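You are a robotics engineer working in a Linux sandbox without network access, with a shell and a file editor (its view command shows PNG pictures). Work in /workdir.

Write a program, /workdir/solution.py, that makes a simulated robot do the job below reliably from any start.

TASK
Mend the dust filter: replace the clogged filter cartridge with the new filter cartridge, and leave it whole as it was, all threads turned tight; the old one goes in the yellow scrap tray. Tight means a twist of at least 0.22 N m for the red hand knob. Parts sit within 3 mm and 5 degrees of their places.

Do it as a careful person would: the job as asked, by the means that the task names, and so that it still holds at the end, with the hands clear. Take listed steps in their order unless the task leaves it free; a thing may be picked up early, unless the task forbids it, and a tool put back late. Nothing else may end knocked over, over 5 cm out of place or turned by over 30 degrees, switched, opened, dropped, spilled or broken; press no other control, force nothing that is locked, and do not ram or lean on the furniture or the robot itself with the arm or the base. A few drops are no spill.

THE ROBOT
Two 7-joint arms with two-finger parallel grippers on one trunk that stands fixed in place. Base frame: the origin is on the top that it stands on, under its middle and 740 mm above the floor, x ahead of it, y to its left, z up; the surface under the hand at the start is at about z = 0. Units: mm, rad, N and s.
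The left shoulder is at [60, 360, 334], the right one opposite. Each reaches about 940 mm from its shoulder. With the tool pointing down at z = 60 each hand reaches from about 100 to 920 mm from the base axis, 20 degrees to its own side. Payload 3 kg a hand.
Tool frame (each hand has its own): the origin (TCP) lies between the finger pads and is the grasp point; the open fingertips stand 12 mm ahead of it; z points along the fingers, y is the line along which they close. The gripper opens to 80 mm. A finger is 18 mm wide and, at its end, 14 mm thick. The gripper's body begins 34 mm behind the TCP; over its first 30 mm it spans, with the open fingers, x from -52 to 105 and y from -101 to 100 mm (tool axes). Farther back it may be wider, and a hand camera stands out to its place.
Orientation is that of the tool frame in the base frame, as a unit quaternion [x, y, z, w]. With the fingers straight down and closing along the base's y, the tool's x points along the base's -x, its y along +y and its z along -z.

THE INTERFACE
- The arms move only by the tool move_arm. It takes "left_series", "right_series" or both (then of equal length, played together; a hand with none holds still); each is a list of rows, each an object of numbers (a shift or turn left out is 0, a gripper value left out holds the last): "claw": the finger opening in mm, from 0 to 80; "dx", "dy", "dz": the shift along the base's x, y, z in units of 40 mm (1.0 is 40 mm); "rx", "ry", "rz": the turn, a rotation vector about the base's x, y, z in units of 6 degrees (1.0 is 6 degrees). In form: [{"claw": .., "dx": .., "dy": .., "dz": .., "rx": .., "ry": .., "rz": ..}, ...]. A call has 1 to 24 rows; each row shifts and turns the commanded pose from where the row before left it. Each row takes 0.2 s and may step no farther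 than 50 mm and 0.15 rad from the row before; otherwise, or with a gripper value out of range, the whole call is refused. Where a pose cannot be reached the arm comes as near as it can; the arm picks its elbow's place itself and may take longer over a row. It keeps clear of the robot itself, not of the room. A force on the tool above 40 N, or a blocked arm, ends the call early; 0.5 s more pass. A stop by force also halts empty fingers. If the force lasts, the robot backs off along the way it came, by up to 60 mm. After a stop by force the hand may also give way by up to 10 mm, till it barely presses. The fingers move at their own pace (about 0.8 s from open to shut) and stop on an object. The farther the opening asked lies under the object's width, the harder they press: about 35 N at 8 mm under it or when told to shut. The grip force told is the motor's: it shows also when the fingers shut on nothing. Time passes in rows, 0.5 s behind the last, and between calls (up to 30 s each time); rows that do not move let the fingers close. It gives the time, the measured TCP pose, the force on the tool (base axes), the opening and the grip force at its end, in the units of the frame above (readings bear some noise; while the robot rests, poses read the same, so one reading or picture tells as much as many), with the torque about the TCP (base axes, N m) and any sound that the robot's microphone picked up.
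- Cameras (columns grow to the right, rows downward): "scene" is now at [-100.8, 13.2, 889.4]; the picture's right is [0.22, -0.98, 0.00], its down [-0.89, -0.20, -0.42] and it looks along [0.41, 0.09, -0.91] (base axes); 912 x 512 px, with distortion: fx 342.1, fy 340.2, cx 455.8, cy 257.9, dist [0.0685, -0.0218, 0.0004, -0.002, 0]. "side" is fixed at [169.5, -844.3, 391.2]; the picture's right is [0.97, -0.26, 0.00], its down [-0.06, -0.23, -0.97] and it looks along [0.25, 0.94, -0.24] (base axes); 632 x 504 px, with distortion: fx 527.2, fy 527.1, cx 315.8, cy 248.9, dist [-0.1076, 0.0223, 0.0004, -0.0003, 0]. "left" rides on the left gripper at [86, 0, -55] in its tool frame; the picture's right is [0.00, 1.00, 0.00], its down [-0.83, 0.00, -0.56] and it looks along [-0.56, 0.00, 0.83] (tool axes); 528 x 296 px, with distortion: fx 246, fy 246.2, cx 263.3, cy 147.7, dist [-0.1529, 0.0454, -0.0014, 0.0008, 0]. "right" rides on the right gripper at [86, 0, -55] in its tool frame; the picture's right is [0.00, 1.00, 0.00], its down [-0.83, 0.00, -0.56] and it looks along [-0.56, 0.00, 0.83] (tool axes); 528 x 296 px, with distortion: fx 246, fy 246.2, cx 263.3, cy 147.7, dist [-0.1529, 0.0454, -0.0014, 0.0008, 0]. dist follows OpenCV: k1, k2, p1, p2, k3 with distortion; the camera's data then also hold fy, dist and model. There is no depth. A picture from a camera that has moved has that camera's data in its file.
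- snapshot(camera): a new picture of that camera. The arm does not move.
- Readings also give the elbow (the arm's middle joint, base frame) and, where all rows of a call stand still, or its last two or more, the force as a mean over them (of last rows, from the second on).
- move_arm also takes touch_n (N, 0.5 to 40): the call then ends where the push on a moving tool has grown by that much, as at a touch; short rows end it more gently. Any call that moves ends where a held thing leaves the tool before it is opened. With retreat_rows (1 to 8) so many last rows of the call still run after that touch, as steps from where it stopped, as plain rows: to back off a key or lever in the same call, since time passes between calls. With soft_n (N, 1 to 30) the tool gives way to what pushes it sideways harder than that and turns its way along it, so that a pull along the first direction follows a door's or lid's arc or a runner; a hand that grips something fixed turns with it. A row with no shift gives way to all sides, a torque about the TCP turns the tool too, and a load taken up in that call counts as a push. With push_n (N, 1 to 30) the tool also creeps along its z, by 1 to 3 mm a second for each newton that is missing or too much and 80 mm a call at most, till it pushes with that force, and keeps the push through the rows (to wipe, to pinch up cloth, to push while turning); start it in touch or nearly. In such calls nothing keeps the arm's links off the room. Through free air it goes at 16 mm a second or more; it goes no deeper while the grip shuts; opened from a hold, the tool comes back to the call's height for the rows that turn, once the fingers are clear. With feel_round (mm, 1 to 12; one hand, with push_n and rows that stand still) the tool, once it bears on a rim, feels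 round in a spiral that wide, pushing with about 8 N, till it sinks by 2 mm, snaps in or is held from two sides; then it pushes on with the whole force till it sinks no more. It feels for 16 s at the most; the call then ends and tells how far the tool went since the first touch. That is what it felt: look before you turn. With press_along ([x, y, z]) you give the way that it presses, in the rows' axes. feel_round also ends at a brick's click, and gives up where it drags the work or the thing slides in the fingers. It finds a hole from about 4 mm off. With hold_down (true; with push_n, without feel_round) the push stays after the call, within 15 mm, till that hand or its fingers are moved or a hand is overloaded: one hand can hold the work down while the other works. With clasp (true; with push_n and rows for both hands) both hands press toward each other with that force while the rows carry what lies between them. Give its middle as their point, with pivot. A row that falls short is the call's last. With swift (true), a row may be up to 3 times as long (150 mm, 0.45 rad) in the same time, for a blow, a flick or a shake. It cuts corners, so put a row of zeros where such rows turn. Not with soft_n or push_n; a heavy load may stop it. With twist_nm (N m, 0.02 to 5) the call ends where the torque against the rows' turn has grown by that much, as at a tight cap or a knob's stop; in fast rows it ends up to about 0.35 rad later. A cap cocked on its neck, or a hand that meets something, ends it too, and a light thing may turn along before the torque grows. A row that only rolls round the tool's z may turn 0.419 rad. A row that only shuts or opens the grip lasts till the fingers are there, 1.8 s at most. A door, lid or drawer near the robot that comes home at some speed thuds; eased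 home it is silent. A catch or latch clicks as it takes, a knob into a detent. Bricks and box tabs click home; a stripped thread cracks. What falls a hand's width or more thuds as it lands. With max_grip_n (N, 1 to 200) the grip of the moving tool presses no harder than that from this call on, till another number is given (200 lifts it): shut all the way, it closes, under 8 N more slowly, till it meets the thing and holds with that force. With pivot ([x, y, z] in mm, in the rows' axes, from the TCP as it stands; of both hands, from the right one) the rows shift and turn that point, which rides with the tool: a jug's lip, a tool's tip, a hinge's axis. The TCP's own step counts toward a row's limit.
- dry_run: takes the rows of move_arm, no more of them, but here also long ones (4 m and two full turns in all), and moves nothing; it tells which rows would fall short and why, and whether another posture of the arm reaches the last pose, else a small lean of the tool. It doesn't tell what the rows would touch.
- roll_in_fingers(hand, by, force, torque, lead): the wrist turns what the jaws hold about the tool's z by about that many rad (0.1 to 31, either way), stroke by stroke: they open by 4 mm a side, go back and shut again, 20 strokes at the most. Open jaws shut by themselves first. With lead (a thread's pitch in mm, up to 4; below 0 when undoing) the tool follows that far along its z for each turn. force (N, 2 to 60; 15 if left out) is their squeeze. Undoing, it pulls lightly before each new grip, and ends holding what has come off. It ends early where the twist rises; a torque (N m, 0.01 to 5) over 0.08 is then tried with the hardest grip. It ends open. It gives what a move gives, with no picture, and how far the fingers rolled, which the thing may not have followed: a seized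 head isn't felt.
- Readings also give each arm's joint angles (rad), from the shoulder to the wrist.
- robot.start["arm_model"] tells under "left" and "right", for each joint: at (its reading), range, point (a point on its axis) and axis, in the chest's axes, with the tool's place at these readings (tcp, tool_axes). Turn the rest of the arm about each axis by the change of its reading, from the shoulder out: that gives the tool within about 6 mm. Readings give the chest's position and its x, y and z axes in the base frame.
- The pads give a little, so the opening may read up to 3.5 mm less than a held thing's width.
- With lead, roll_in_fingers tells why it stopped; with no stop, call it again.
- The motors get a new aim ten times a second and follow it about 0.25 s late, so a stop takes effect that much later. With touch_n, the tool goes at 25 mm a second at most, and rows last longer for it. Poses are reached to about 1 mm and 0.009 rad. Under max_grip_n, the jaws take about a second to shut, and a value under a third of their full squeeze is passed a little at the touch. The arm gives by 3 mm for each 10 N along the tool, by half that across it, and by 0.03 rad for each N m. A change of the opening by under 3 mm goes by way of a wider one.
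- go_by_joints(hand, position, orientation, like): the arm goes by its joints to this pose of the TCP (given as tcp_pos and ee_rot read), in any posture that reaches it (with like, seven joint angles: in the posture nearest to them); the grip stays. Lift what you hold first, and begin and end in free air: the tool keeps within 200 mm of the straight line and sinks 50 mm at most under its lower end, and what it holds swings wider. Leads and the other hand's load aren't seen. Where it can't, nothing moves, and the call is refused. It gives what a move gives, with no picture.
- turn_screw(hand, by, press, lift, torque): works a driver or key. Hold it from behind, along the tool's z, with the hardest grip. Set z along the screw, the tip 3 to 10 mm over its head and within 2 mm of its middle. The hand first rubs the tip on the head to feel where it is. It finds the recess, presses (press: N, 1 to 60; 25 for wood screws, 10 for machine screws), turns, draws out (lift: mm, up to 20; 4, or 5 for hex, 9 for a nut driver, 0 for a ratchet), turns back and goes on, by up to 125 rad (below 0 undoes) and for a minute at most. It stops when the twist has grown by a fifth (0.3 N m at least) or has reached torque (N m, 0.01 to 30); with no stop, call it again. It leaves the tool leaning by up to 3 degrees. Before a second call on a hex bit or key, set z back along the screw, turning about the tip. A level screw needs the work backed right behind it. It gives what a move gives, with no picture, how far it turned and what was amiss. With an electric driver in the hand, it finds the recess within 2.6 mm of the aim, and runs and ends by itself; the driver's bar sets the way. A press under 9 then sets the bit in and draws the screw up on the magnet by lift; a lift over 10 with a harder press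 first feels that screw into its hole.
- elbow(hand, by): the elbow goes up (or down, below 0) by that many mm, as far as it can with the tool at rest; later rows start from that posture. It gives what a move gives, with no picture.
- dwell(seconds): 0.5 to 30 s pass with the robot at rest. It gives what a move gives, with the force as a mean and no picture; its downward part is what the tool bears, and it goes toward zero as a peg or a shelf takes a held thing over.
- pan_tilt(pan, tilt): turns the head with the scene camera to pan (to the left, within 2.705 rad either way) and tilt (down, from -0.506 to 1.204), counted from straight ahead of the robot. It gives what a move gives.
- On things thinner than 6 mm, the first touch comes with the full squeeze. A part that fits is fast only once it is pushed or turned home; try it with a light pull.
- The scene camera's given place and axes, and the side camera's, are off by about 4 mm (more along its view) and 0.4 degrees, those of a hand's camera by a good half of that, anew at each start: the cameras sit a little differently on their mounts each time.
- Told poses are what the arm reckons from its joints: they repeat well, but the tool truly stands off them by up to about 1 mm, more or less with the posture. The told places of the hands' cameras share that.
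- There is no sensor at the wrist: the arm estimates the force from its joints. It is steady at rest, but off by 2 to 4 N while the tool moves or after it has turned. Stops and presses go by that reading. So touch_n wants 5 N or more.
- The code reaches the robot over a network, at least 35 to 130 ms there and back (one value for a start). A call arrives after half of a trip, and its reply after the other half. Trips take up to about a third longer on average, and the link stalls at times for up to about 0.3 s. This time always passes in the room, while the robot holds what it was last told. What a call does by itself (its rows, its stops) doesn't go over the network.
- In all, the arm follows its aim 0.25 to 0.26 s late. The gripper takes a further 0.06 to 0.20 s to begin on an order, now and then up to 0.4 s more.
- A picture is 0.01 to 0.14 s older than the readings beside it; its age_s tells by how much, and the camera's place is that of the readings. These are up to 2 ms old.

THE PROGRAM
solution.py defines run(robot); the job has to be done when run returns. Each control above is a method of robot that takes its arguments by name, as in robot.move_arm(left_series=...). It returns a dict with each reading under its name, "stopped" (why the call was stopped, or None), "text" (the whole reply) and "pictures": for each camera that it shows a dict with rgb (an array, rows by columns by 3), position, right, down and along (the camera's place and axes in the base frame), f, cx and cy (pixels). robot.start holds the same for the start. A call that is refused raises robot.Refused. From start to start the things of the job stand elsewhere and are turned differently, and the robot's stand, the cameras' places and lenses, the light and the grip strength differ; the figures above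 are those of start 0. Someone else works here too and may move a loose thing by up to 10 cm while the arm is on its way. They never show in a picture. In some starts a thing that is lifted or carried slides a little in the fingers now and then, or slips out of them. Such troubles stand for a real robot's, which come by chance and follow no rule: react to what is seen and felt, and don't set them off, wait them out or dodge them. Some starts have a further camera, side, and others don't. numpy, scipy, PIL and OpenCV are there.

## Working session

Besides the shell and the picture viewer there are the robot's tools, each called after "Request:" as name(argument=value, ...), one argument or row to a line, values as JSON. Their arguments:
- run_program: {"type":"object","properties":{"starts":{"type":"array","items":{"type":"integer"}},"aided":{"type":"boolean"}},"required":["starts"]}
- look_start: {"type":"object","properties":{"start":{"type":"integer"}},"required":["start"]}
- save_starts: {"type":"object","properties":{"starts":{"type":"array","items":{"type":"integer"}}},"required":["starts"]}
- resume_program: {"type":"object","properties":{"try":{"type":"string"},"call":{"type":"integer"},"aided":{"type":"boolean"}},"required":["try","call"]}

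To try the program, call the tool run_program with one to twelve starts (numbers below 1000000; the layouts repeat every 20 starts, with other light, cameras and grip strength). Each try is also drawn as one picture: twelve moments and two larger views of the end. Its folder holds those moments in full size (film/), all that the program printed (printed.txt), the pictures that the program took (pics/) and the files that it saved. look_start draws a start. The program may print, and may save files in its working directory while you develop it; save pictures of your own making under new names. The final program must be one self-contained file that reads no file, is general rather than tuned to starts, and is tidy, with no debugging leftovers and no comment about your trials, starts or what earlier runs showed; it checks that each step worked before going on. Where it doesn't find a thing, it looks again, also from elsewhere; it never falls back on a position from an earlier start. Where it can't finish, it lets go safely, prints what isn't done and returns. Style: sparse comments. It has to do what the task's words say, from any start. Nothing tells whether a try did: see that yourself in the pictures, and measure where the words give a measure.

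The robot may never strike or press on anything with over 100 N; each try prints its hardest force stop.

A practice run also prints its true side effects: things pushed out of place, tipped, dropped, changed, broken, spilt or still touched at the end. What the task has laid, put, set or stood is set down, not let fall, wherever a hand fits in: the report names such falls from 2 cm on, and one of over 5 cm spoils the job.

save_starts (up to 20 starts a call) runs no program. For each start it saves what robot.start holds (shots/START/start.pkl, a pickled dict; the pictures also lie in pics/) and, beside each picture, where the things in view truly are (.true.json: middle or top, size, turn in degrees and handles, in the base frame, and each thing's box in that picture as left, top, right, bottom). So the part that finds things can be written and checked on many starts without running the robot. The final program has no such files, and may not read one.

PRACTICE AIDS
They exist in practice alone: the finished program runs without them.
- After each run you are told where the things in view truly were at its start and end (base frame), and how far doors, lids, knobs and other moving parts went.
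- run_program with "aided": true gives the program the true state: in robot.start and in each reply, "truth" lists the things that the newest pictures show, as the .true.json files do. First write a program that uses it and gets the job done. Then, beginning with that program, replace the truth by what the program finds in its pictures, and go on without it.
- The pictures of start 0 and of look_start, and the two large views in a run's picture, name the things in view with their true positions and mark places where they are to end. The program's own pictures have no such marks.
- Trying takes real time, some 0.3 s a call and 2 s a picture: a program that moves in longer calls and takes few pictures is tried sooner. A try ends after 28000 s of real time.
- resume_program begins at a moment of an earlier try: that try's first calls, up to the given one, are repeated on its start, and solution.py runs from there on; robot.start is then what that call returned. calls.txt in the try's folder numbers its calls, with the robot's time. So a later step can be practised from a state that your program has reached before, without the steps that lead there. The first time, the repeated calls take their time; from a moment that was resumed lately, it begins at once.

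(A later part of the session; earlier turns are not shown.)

```bash
cd /workdir; mkdir -p v; python3 -c "
from PIL import Image, ImageDraw
for k in range(4):
    W=Image.new('RGB',(912*2,512*3))
    for i in range(5):
        s=k*5+i
        im=Image.open(f'shots/{s}/pics/000_scene.png').convert('RGB')
        ImageDraw.Draw(im).text((5,5),f'{s} {im.size}',fill=(255,0,0))
        W.paste(im,((i%2)*912,(i//2)*512))
    W.save(f'v/m{k}.png')
"
python3 -c "
import pickle
for s in range(20):
    d=pickle.load(open(f'/workdir/shots/{s}/start.pkl','rb'))
    print(s, d['chest position'], d['arm_model']['left']['point'][0], d['arm_model']['right']['point'][0], {c:(p['rgb'].shape[:2],p['f'],p['model']) for c,p in d['pictures'].items()})
"
```

```text
0 [0.1, -0.0, 334.0] [60.0, 360.0, 0.0] [60.0, -360.0, 0.0] {'scene': ((512, 912), 342.1, 'radial'), 'right': ((296, 528), 246.0, 'radial'), 'left': ((296, 528), 246.0, 'radial'), 'side': ((504, 632), 527.2, 'radial')}
1 [0.3, -0.1, 334.2] [60.0, 360.0, 0.0] [60.0, -360.0, 0.0] {'scene': ((512, 912), 679.7, 'radial'), 'right': ((296, 528), 246.0, 'radial'), 'left': ((296, 528), 246.0, 'radial'), 'side': ((504, 632), 614.8, 'radial')}
2 [0.0, -0.0, 333.9] [60.0, 360.0, 0.0] [60.0, -360.0, 0.0] {'scene': ((512, 912), 679.7, 'radial'), 'right': ((296, 528), 246.0, 'radial'), 'left': ((296, 528), 246.0, 'radial'), 'side': ((504, 632), 614.8, 'radial')}
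3 [-0.0, 0.1, 334.0] [60.0, 360.0, 0.0] [60.0, -360.0, 0.0] {'scene': ((512, 912), 363.9, 'radial'), 'right': ((296, 528), 246.0, 'radial'), 'left': ((296, 528), 246.0, 'radial'), 'side': ((504, 632), 540.9, 'radial')}
4 [0.1, 0.1, 333.9] [60.0, 360.0, 0.0] [60.0, -360.0, 0.0] {'scene': ((512, 912), 665.9, 'radial'), 'right': ((296, 528), 246.0, 'radial'), 'left': ((296, 528), 246.0, 'radial'), 'side': ((504, 632), 570.6, 'radial')}
5 [-0.1, -0.0, 334.0] [60.0, 360.0, 0.0] [60.0, -360.0, 0.0] {'scene': ((512, 912), 679.7, 'radial'), 'right': ((296, 528), 246.0, 'radial'), 'left': ((296, 528), 246.0, 'radial'), 'side': ((504, 632), 614.8, 'radial')}
6 [-0.1, 0.1, 334.2] [60.0, 360.0, 0.0] [60.0, -360.0, 0.0] {'scene': ((512, 912), 561.0, 'radial'), 'right': ((296, 528), 246.0, 'radial'), 'left': ((296, 528), 246.0, 'radial'), 'side': ((504, 632), 516.2, 'radial')}
7 [-0.1, 0.0, 334.0] [60.0, 360.0, 0.0] [60.0, -360.0, 0.0] {'scene': ((512, 912), 559.0, 'radial'), 'right': ((296, 528), 246.0, 'radial'), 'left': ((296, 528), 246.0, 'radial'), 'side': ((504, 632), 614.8, 'radial')}
8 [-0.0, 0.2, 333.9] [60.0, 360.0, 0.0] [60.0, -360.0, 0.0] {'scene': ((512, 912), 596.8, 'radial'), 'right': ((296, 528), 246.0, 'radial'), 'left': ((296, 528), 246.0, 'radial'), 'side': ((504, 632), 549.5, 'radial')}
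9 [-0.1, -0.0, 334.0] [60.0, 360.0, 0.0] [60.0, -360.0, 0.0] {'scene': ((512, 912), 609.6, 'radial'), 'right': ((296, 528), 246.0, 'radial'), 'left': ((296, 528), 246.0, 'radial'), 'side': ((504, 632), 462.9, 'radial')}
10 [0.0, -0.0, 334.0] [60.0, 360.0, 0.0] [60.0, -360.0, 0.0] {'scene': ((512, 912), 326.3, 'radial'), 'right': ((296, 528), 246.0, 'radial'), 'left': ((296, 528), 246.0, 'radial'), 'side': ((504, 632), 496.4, 'radial')}
11 [-0.0, -0.2, 334.1] [60.0, 360.0, 0.0] [60.0, -360.0, 0.0] {'scene': ((512, 912), 547.8, 'radial'), 'right': ((296, 528), 246.0, 'radial'), 'left': ((296, 528), 246.0, 'radial'), 'side': ((504, 632), 614.8, 'radial')}
12 [0.0, -0.1, 334.0] [60.0, 360.0, 0.0] [60.0, -360.0, 0.0] {'scene': ((512, 912), 679.7, 'radial'), 'right': ((296, 528), 246.0, 'radial'), 'left': ((296, 528), 246.0, 'radial'), 'side': ((504, 632), 492.1, 'radial')}
13 [-0.0, 0.0, 334.0] [60.0, 360.0, 0.0] [60.0, -360.0, 0.0] {'scene': ((512, 912), 679.7, 'radial'), 'right': ((296, 528), 246.0, 'radial'), 'left': ((296, 528), 246.0, 'radial'), 'side': ((504, 632), 614.8, 'radial')}
14 [-0.1, -0.1, 334.1] [60.0, 360.0, 0.0] [60.0, -360.0, 0.0] {'scene': ((512, 912), 480.4, 'radial'), 'right': ((296, 528), 246.0, 'radial'), 'left': ((296, 528), 246.0, 'radial'), 'side': ((504, 632), 605.2, 'radial')}
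15 [-0.0, -0.0, 333.8] [60.0, 360.0, 0.0] [60.0, -360.0, 0.0] {'scene': ((512, 912), 521.7, 'radial'), 'right': ((296, 528), 246.0, 'radial'), 'left': ((296, 528), 246.0, 'radial'), 'side': ((504, 632), 540.0, 'radial')}
16 [-0.0, 0.1, 333.9] [60.0, 360.0, 0.0] [60.0, -360.0, 0.0] {'scene': ((512, 912), 679.7, 'radial'), 'right': ((296, 528), 246.0, 'radial'), 'left': ((296, 528), 246.0, 'radial'), 'side': ((504, 632), 458.8, 'radial')}
17 [-0.1, -0.0, 334.1] [60.0, 360.0, 0.0] [60.0, -360.0, 0.0] {'scene': ((512, 912), 350.7, 'radial'), 'right': ((296, 528), 246.0, 'radial'), 'left': ((296, 528), 246.0, 'radial'), 'side': ((504, 632), 456.3, 'radial')}
18 [-0.0, 0.1, 334.0] [60.0, 360.0, 0.0] [60.0, -360.0, 0.0] {'scene': ((512, 912), 366.7, 'radial'), 'right': ((296, 528), 246.0, 'radial'), 'left': ((296, 528), 246.0, 'radial'), 'side': ((504, 632), 614.8, 'radial')}
19 [0.1, 0.1, 334.0] [60.0, 360.0, 0.0] [60.0, -360.0, 0.0] {'scene': ((512, 912), 550.7, 'radial'), 'right': ((296, 528), 246.0, 'radial'), 'left': ((296, 528), 246.0, 'radial'), 'side': ((504, 632), 614.8, 'radial')}
```

View /workdir/v/m0.png

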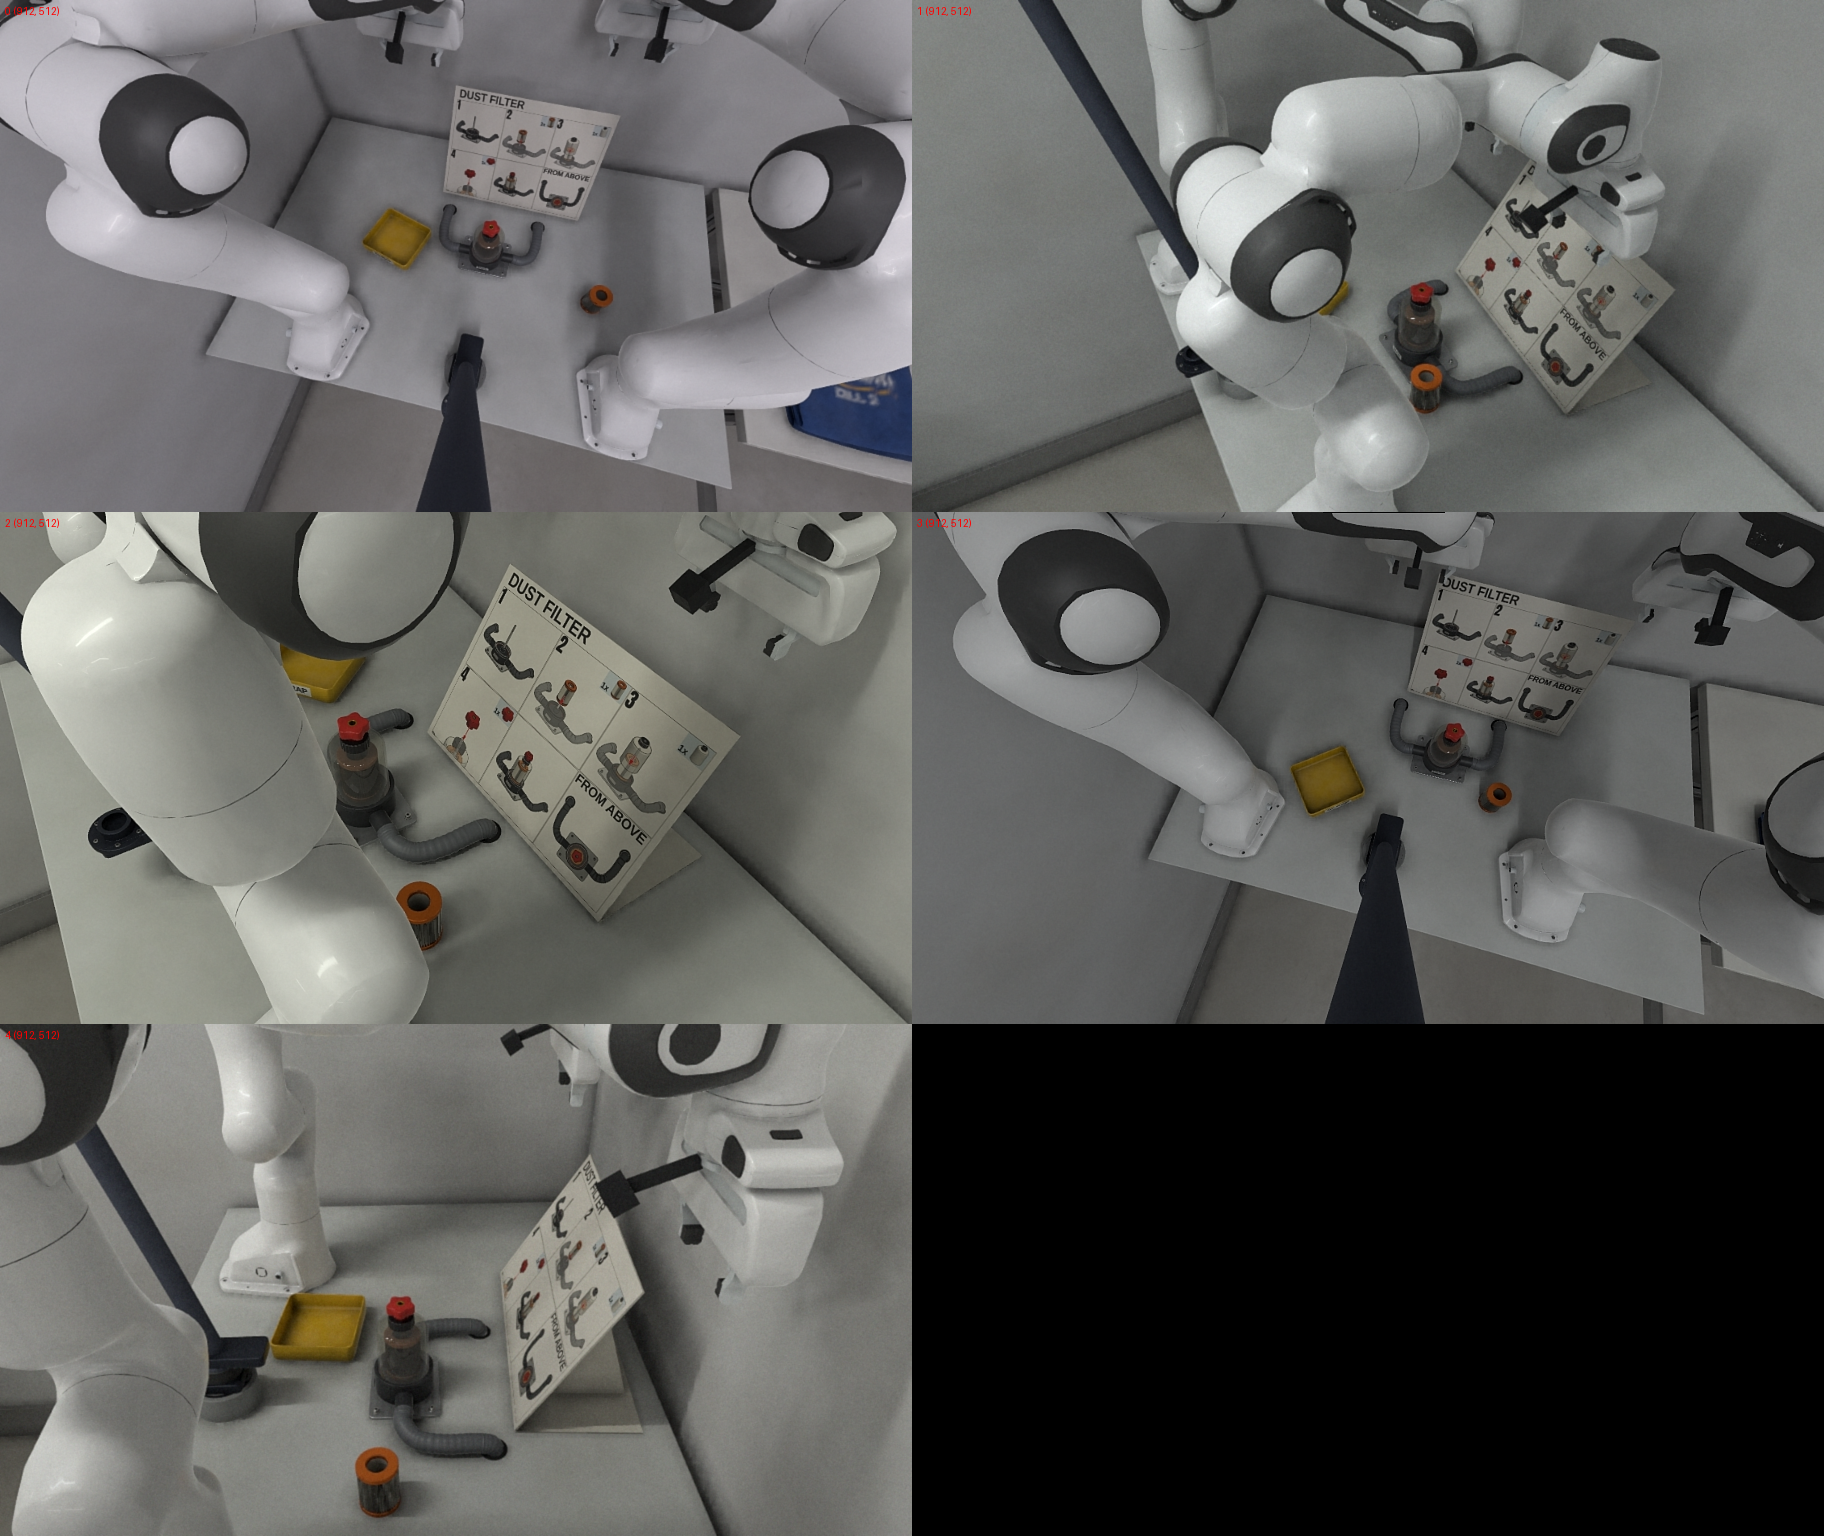

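View /workdir/v/m1.png

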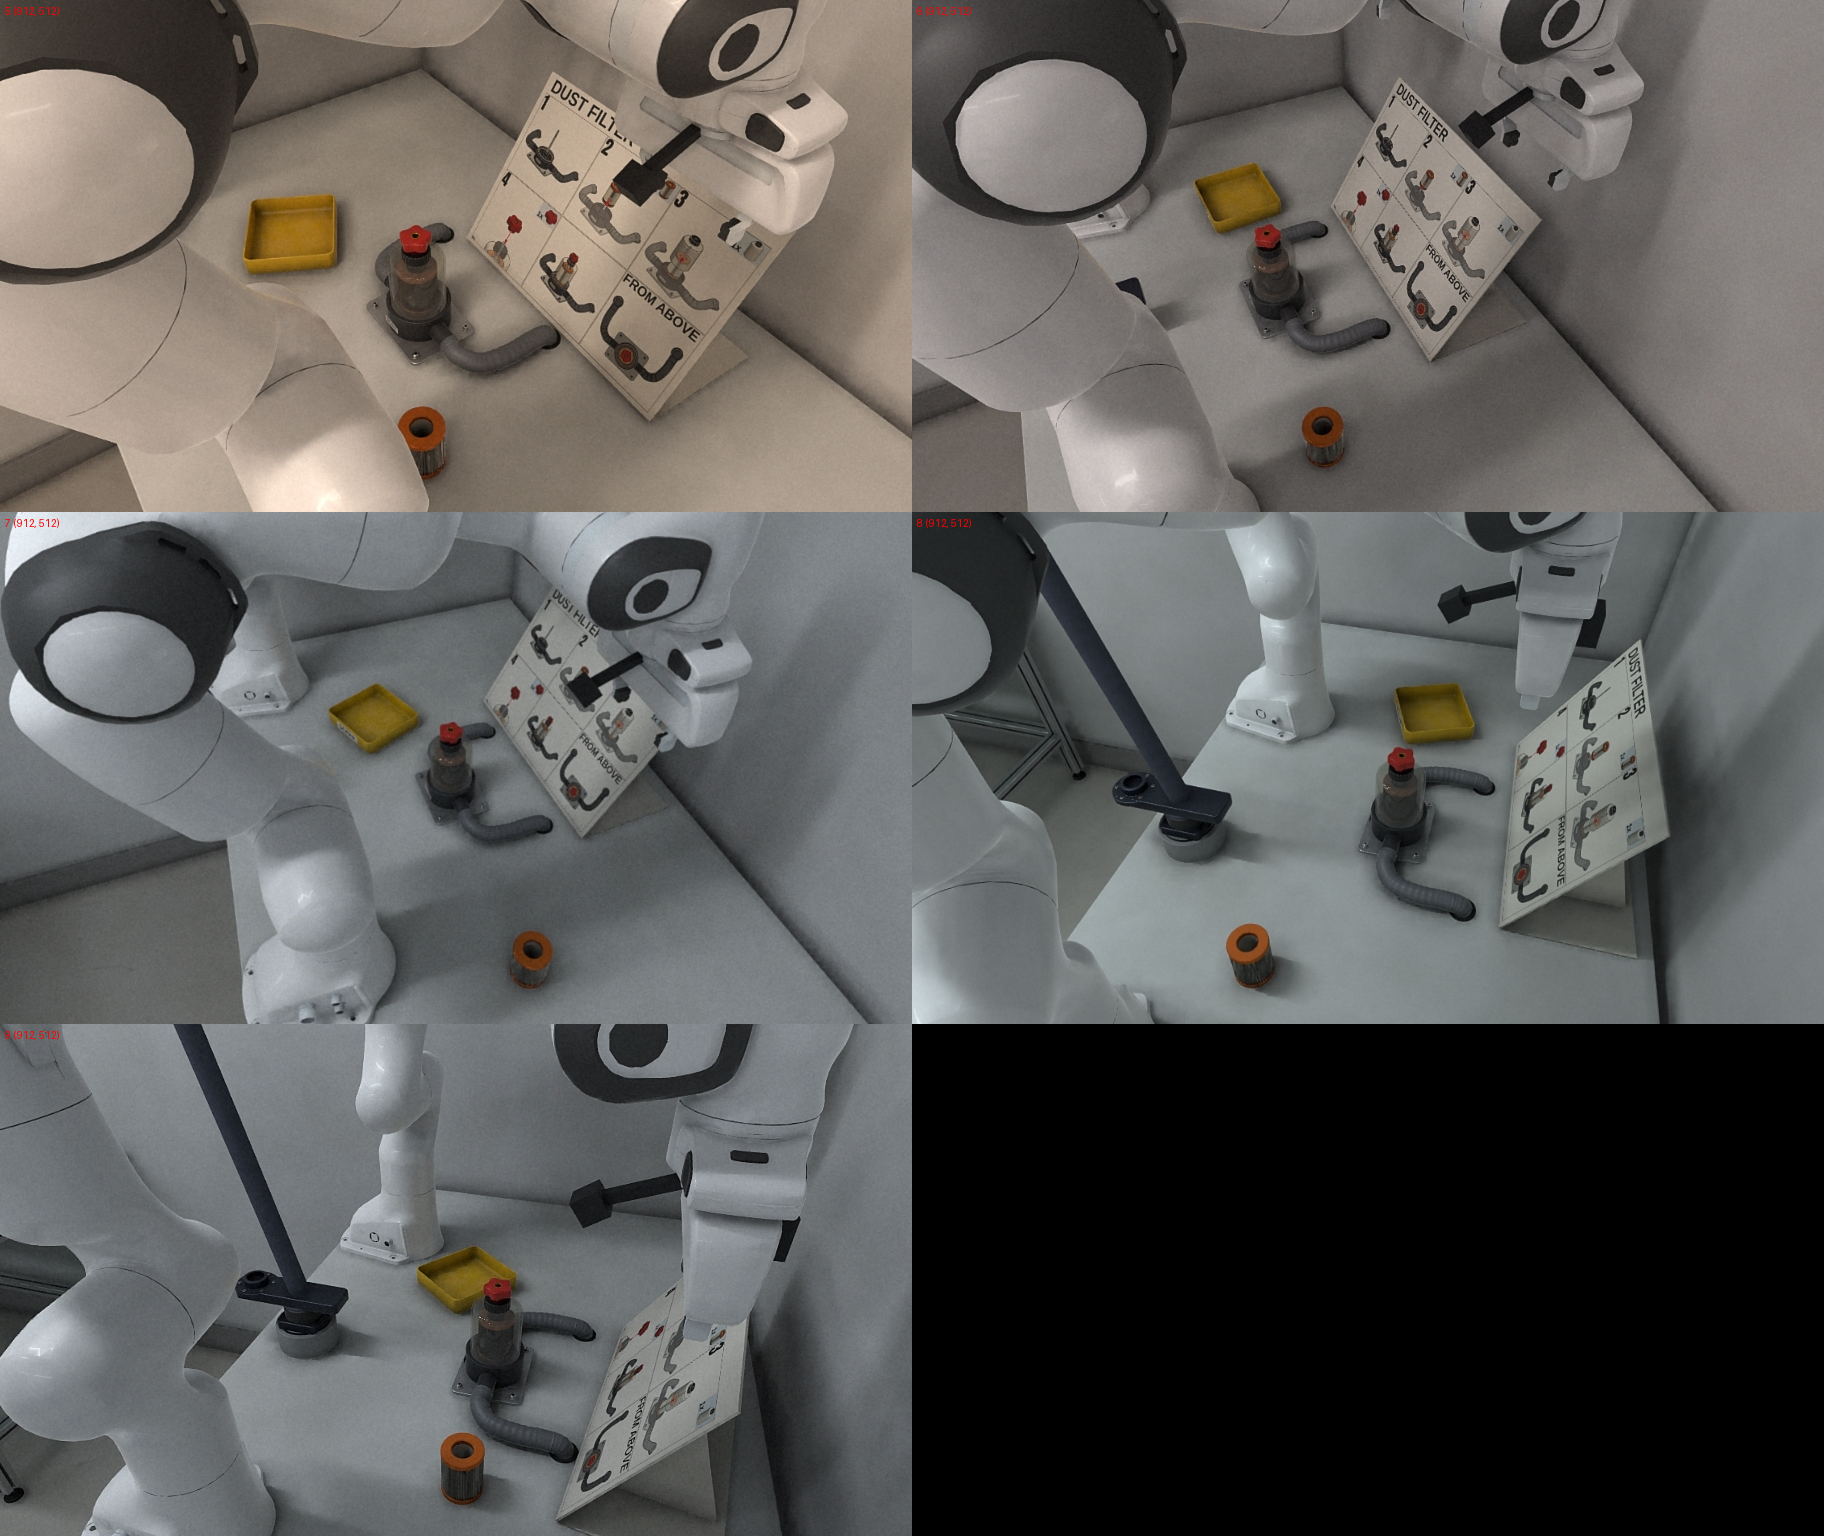

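View /workdir/v/m2.png

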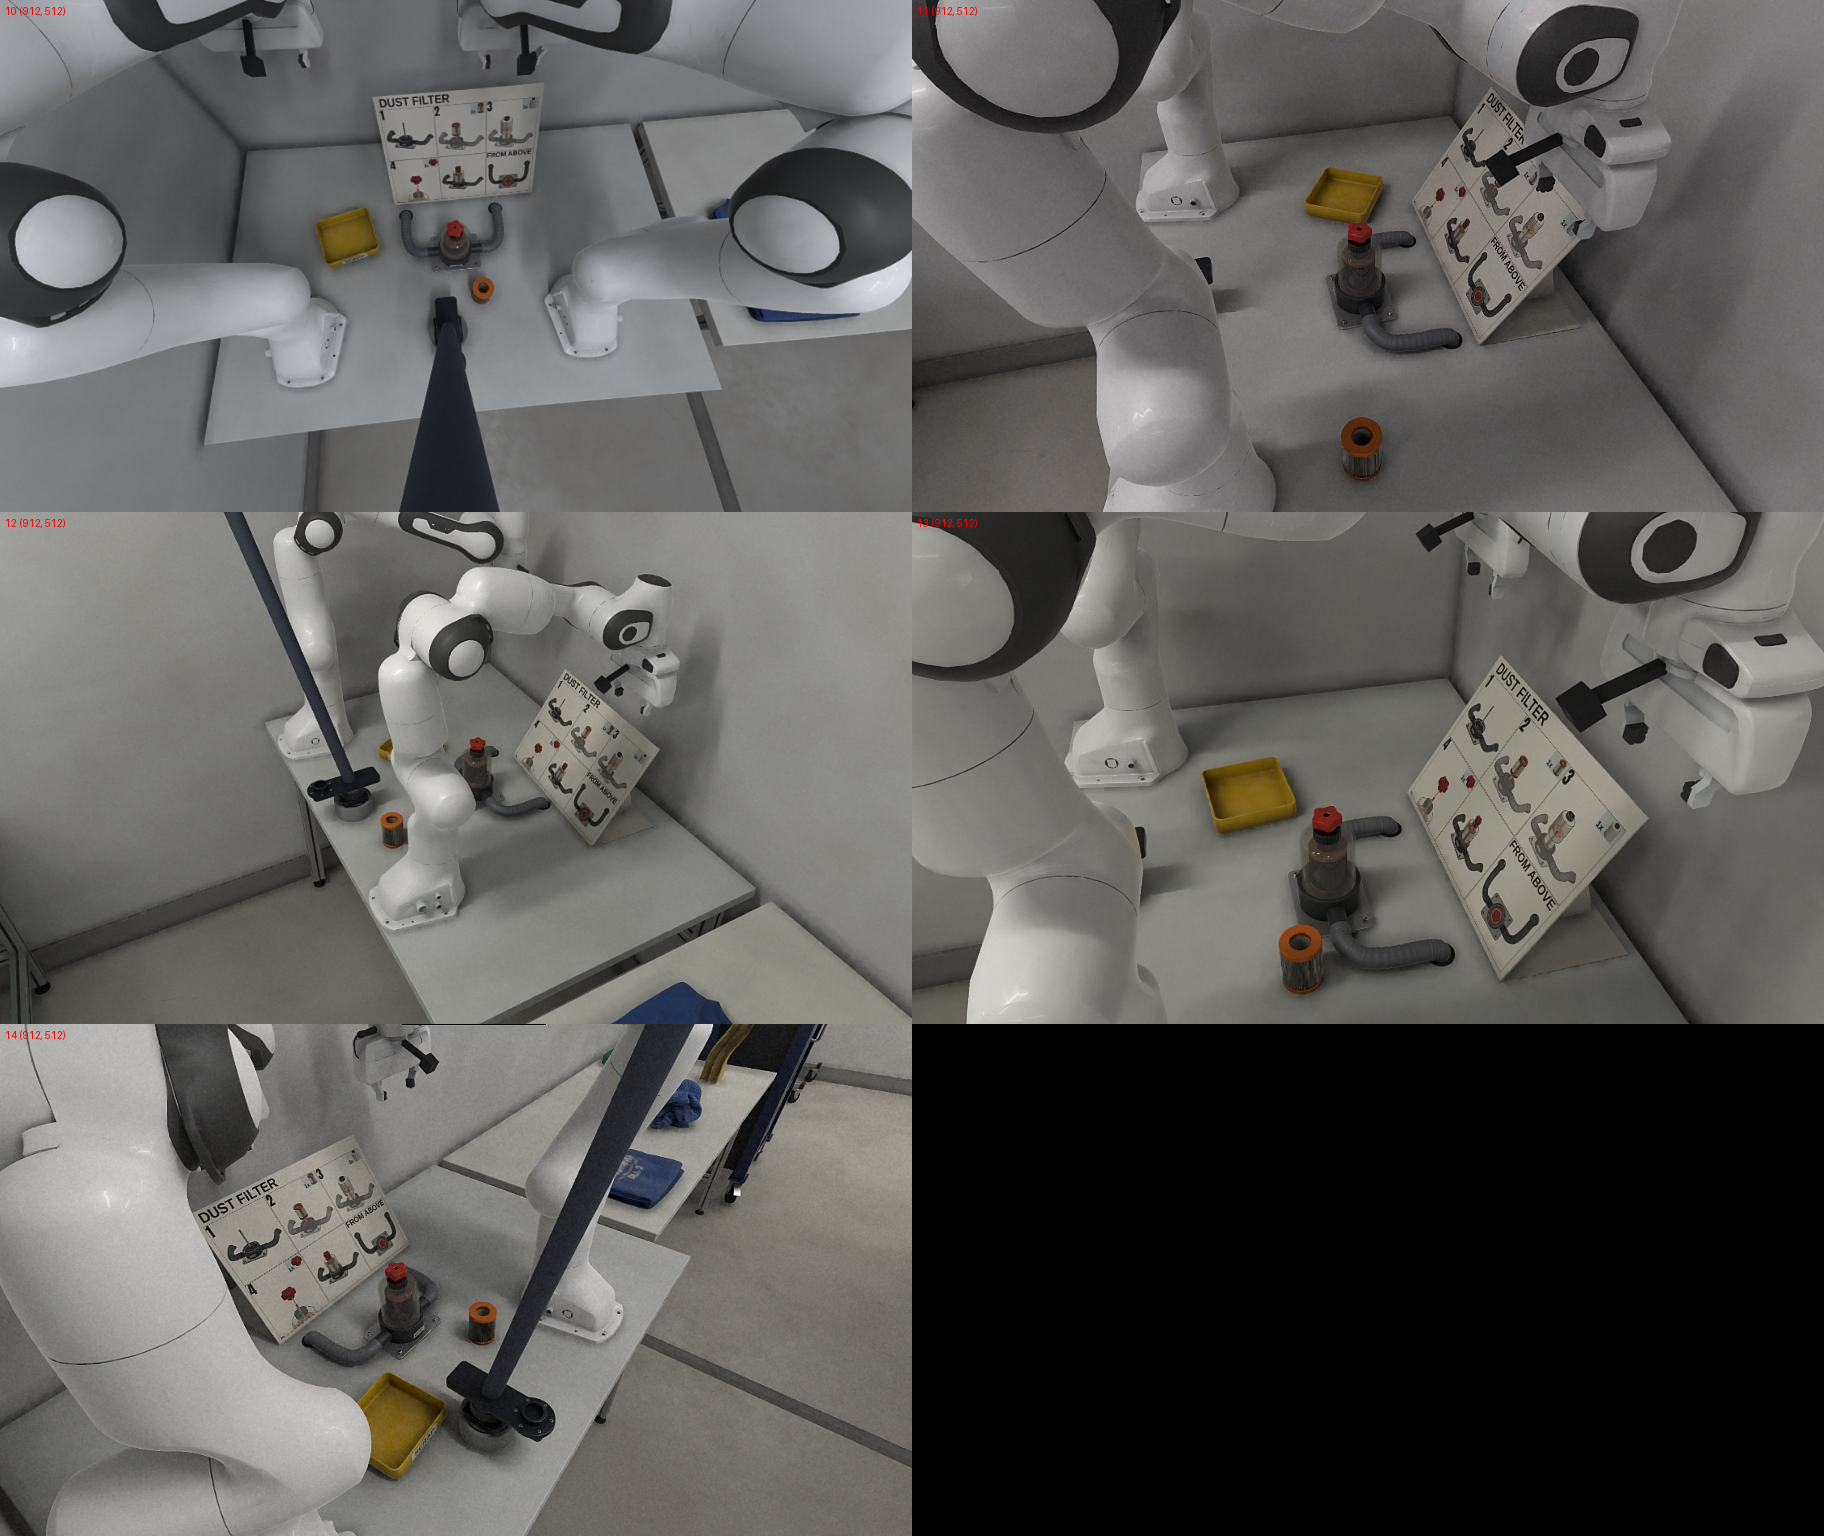

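View /workdir/v/m3.png

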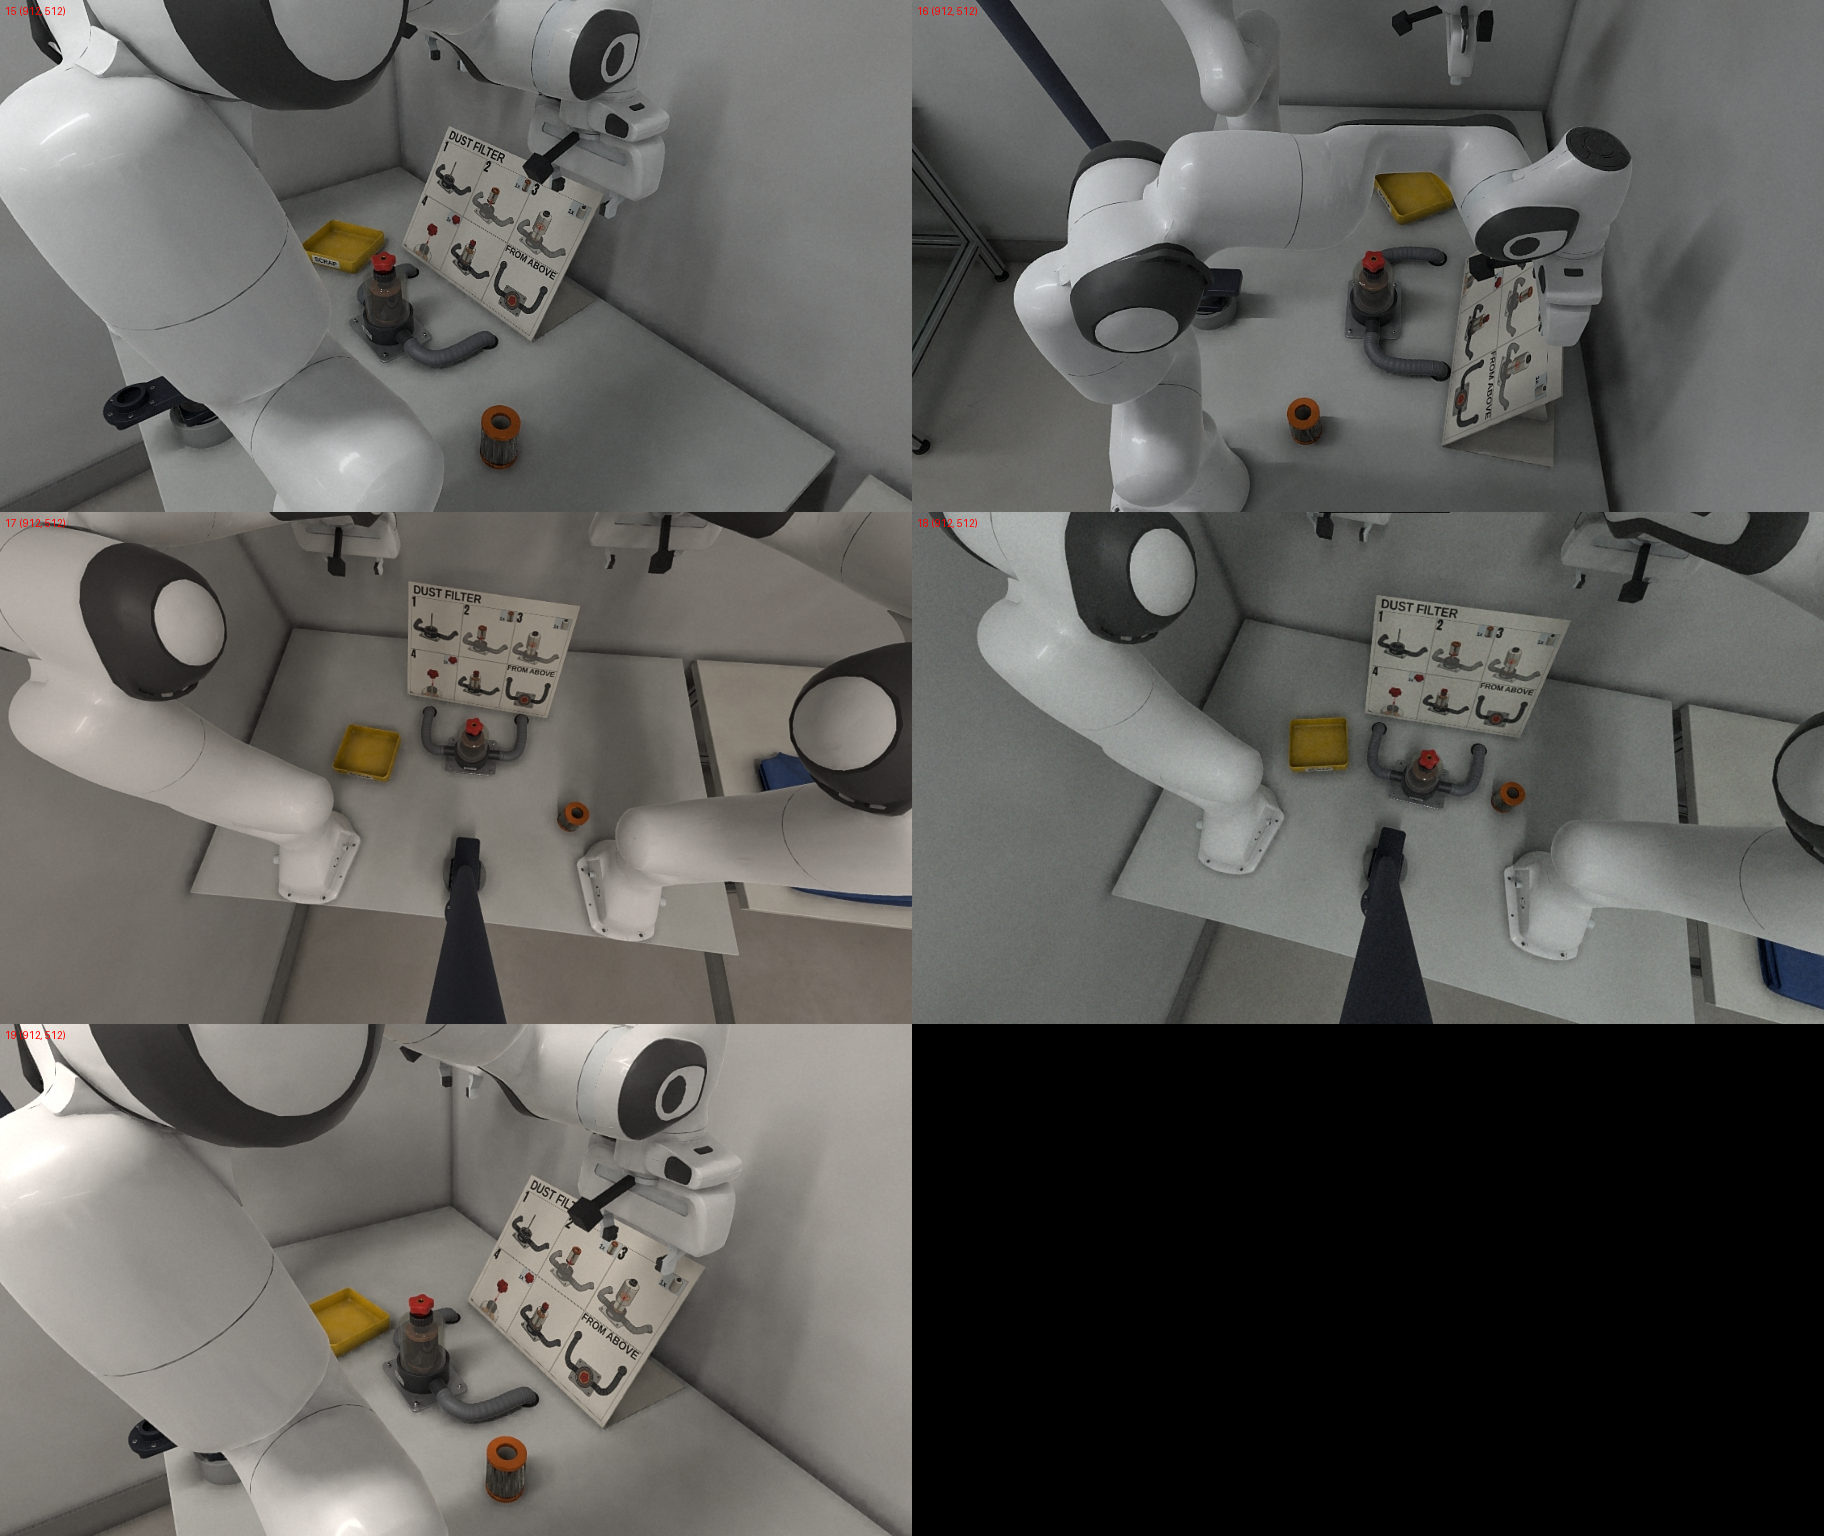

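```bash
cd /workdir; python3 -c "
from PIL import Image
import json
ims=[]
for s,c in [(2,'scene'),(13,'scene'),(5,'scene'),(13,'side'),(4,'side'),(19,'side')]:
    t=json.load(open(f'shots/{s}/pics/000_{c}.true.json'))
    b=[x['box'] for x in t['things'] if x['name']=='filter bowl']
    if not b: continue
    b=b[0]
    cx,cy=(b[0]+b[2])//2,(b[1]+b[3])//2
    ims.append(Image.open(f'shots/{s}/pics/000_{c}.png').convert('RGB').crop((cx-60,cy-75,cx+60,cy+85)).resize((480,640),Image.LANCZOS))
W=Image.new('RGB',(480*3,640*2))
for i,im in enumerate(ims): W.paste(im,((i%3)*480,(i//3)*640))
W.save('v/z.png')
Image.open('shots/2/pics/000_scene.png').crop((420,40,750,420)).resize((990,1140),Image.LANCZOS).save('v/z2.png')
"

```

```text
(no output)
```

View /workdir/v/z.png

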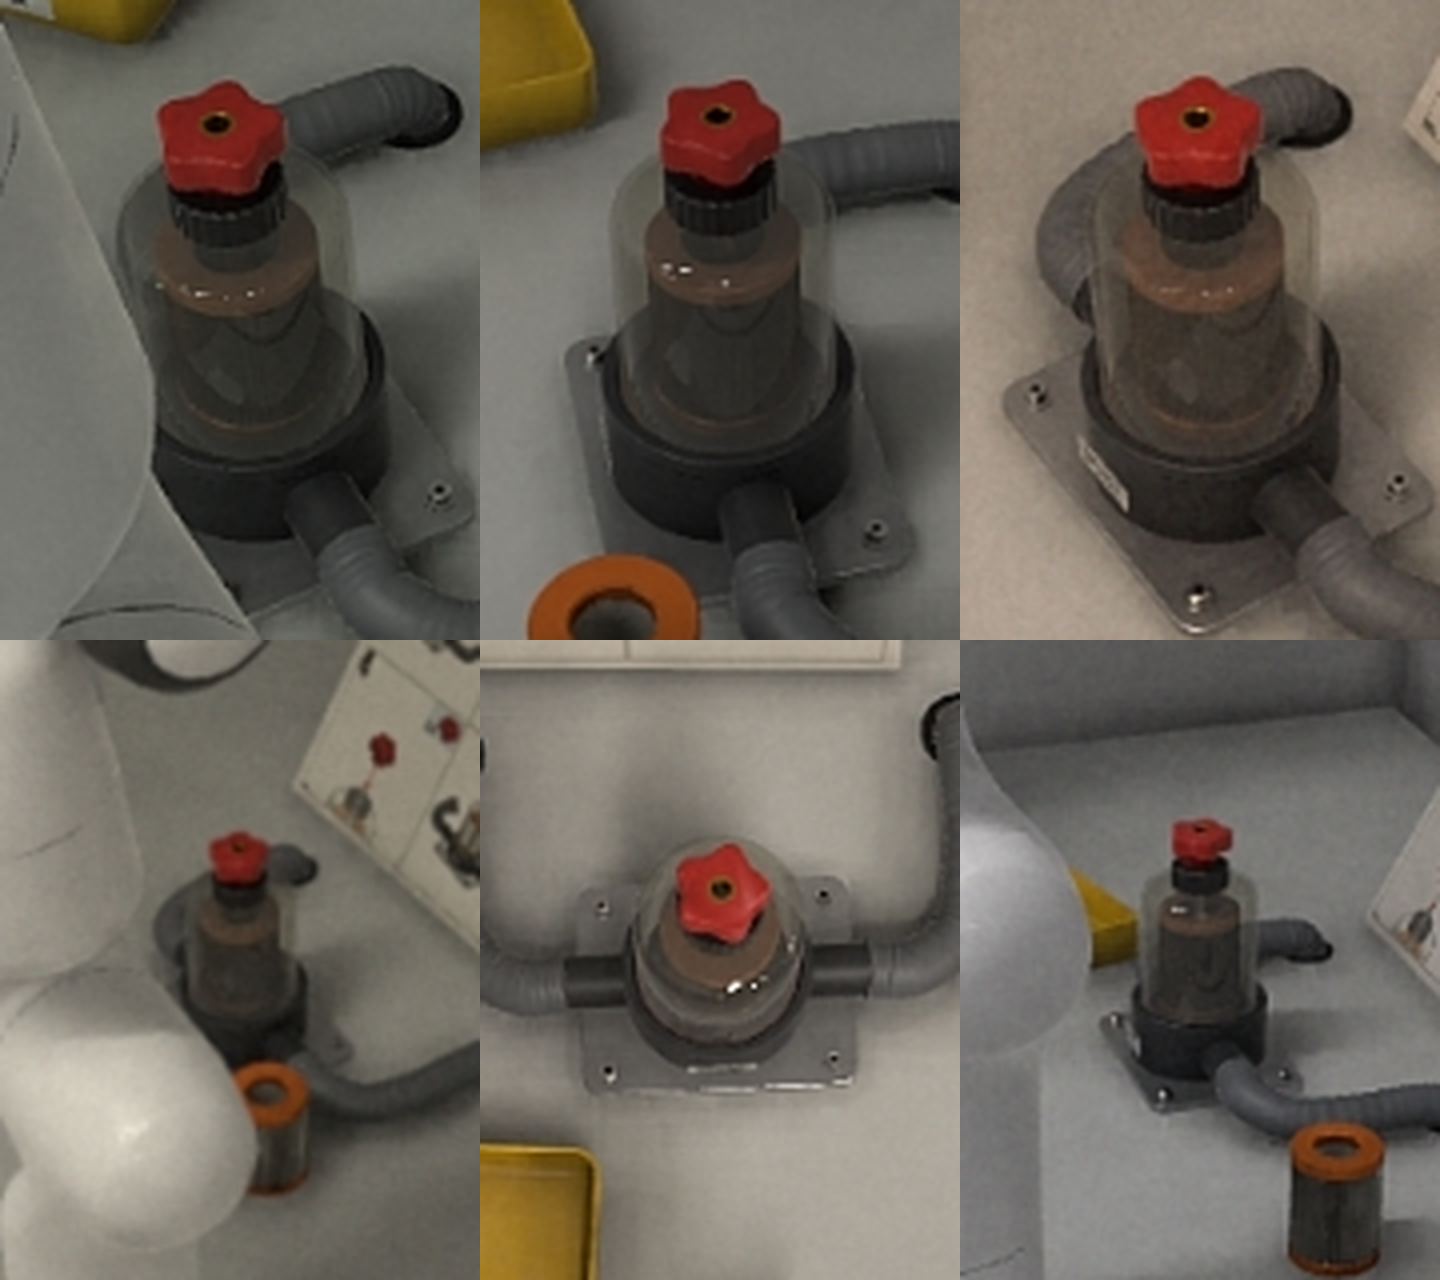

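View /workdir/v/z2.png

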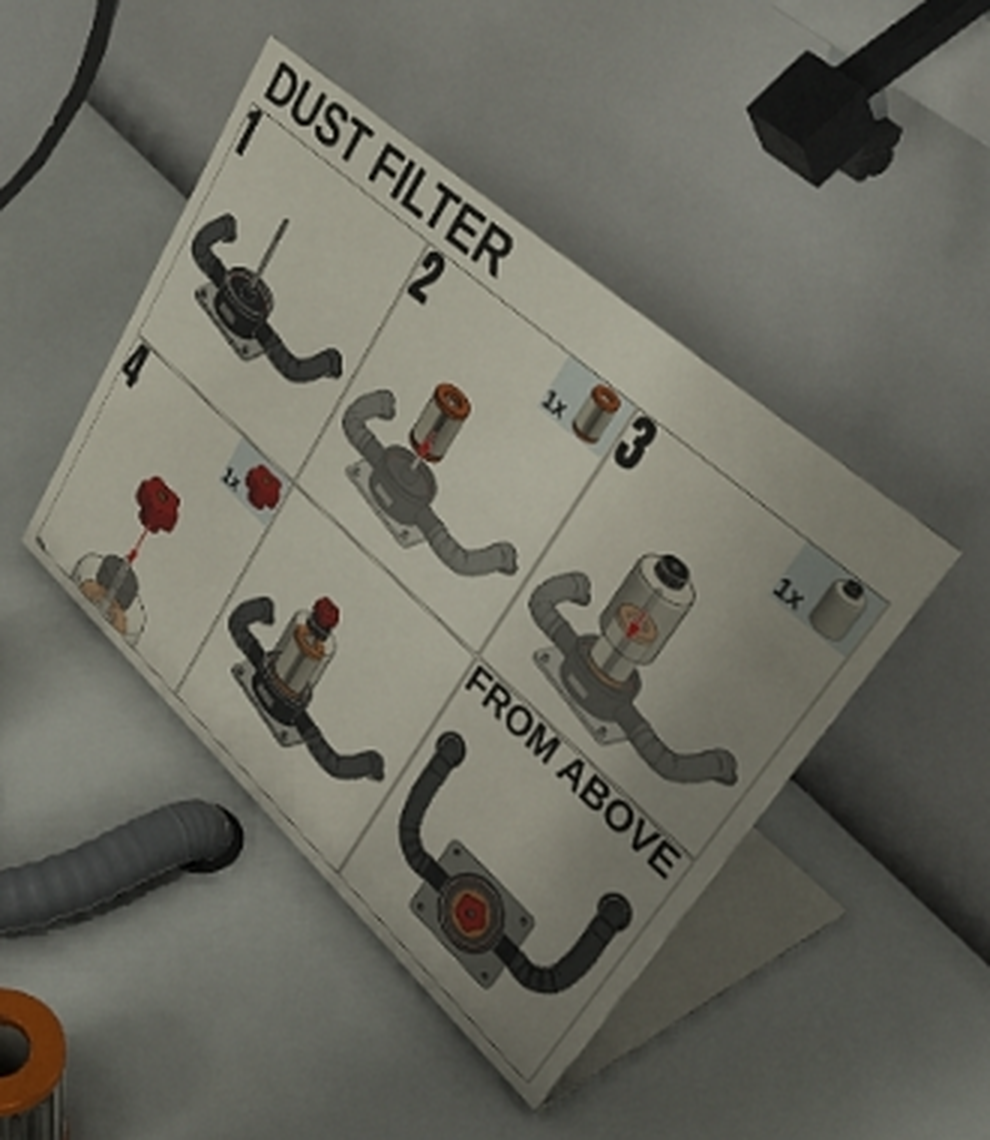

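```bash
mkdir -p /workdir/dev; cd /workdir; cat > dev/base.py <<'EOF'
import math, time, pickle
import numpy as np, cv2
from scipy.spatial.transform import Rotation as Rot

def tool(yaw, tilt=0.0):
    """yaw deg: 0 = camera toward -x. tilt deg about tool y: >0 fingers point away from the camera side"""
    R0 = np.array([[-1.,0,0],[0,1,0],[0,0,-1]])
    return Rot.from_euler('z', yaw, degrees=True).as_matrix() @ Rot.from_euler('y', -tilt, degrees=True).as_matrix() @ R0

class Bot:
    def __init__(s, robot):
        s.r = robot; s.last = robot.start; s.n = 0
    def pos(s, h): return np.array(s.last[h+'_tcp_pos'], float)
    def rot(s, h): return Rot.from_quat(s.last[h+'_ee_rot']).as_matrix()
    def gap(s, h): return s.last[h+'_finger_gap']
    def do(s, name, **k):
        t=time.time()
        r = getattr(s.r, name)(**k)
        if 'left_tcp_pos' in r: s.last = r
        s.wall=time.time()-t
        return r
    def rows(s, p0, R0, p, R, step=45., turn=0.14, claw=None):
        d = np.asarray(p, float)-p0; w = Rot.from_matrix(R @ R0.T).as_rotvec()
        n = max(1, math.ceil(np.linalg.norm(d)/step), math.ceil(np.linalg.norm(w)/turn))
        row = dict(zip(('dx','dy','dz','rx','ry','rz'), map(float, np.r_[d/40/n, np.degrees(w)/6/n])))
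        if claw is not None: row['claw'] = float(claw)
        return [dict(row) for _ in range(n)]
    def go(s, h, p, R=None, step=45., claw=None, **k):
        R = s.rot(h) if R is None else R
        rows = s.rows(s.pos(h), s.rot(h), p, R, step, claw=claw)
        for i in range(0, len(rows), 24):
            r = s.do('move_arm', **{h+'_series': rows[i:i+24]}, **k)
            if r['stopped']: break
        s.show(h, 'go', 'err', np.round(s.pos(h)-p,1), round(float(np.degrees(Rot.from_matrix(s.rot(h)@R.T).magnitude())),2))
        return r
    def claw(s, h, w, **k):
        r = s.do('move_arm', **{h+'_series': [{'claw': float(w)}]}, **k); s.show(h,'claw'); return r
    def show(s, h, *a):
        r = s.last
        print(h[0], *a, 't', r['time'], r[h+'_tcp_pos'], 'F', r[h+'_wrist_force'], 'T', r[h+'_ft_torque'], 'gap', r[h+'_finger_gap'], r[h+'_grasp_force'], 'q', r[h+'_joint angles'], r['stopped'] or '')
    def snap(s, cam, name=None):
        r = s.do('snapshot', camera=cam)
        p = dict(r['pictures'][cam])
        s.n += 1
        d = dict(p); d['state'] = {k:v for k,v in s.last.items() if k not in ('pictures','arm_model')}; d['truth']=r.get('truth')
        pickle.dump(d, open(f'{name or "s%03d"%s.n}.pkl','wb'))
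        return p
    def truth(s, name):
        t = s.r.start['truth']
        t = t['things'] if isinstance(t, dict) else t
        return [x for x in t if x['name']==name][0]
EOF
cat > dev/e1.py <<'EOF'
def run(robot):
    b = Bot(robot); h='right'
    print(robot.start['truth'])
    c = np.array([327,12,0.])
    r=b.go(h, [500,-150,400], tool(0)); print(r['text'], list(r.keys()), list(r['pictures']), b.wall)
    b.go(h, c+[0,0,330], tool(0)); b.snap(h); print(b.wall)
    r=b.do('snapshot', camera='scene'); print(r['text'], list(r.keys()))
    b.go(h, c+[0,0,230], tool(0)); b.snap(h)
    b.go(h, c+[0,0,192], tool(0)); b.snap(h)
    b.go(h, c+[0,0,192], tool(90)); b.snap(h)
    b.go(h, c+[0,0,192], tool(180)); b.snap(h)
    b.go(h, c+[0,0,192], tool(45)); b.snap(h)
    b.go(h, c+[0,0,165], tool(45)); b.snap(h)
    b.go(h, c+[0,0,220], tool(45))
    b.go(h, c+[-60,-60,200], tool(45,30)); b.snap(h)
    b.go(h, c+[-60,-60,150], tool(45,30)); b.snap(h)
EOF
cat dev/base.py dev/e1.py > solution.py
```

```text
(no output)
```

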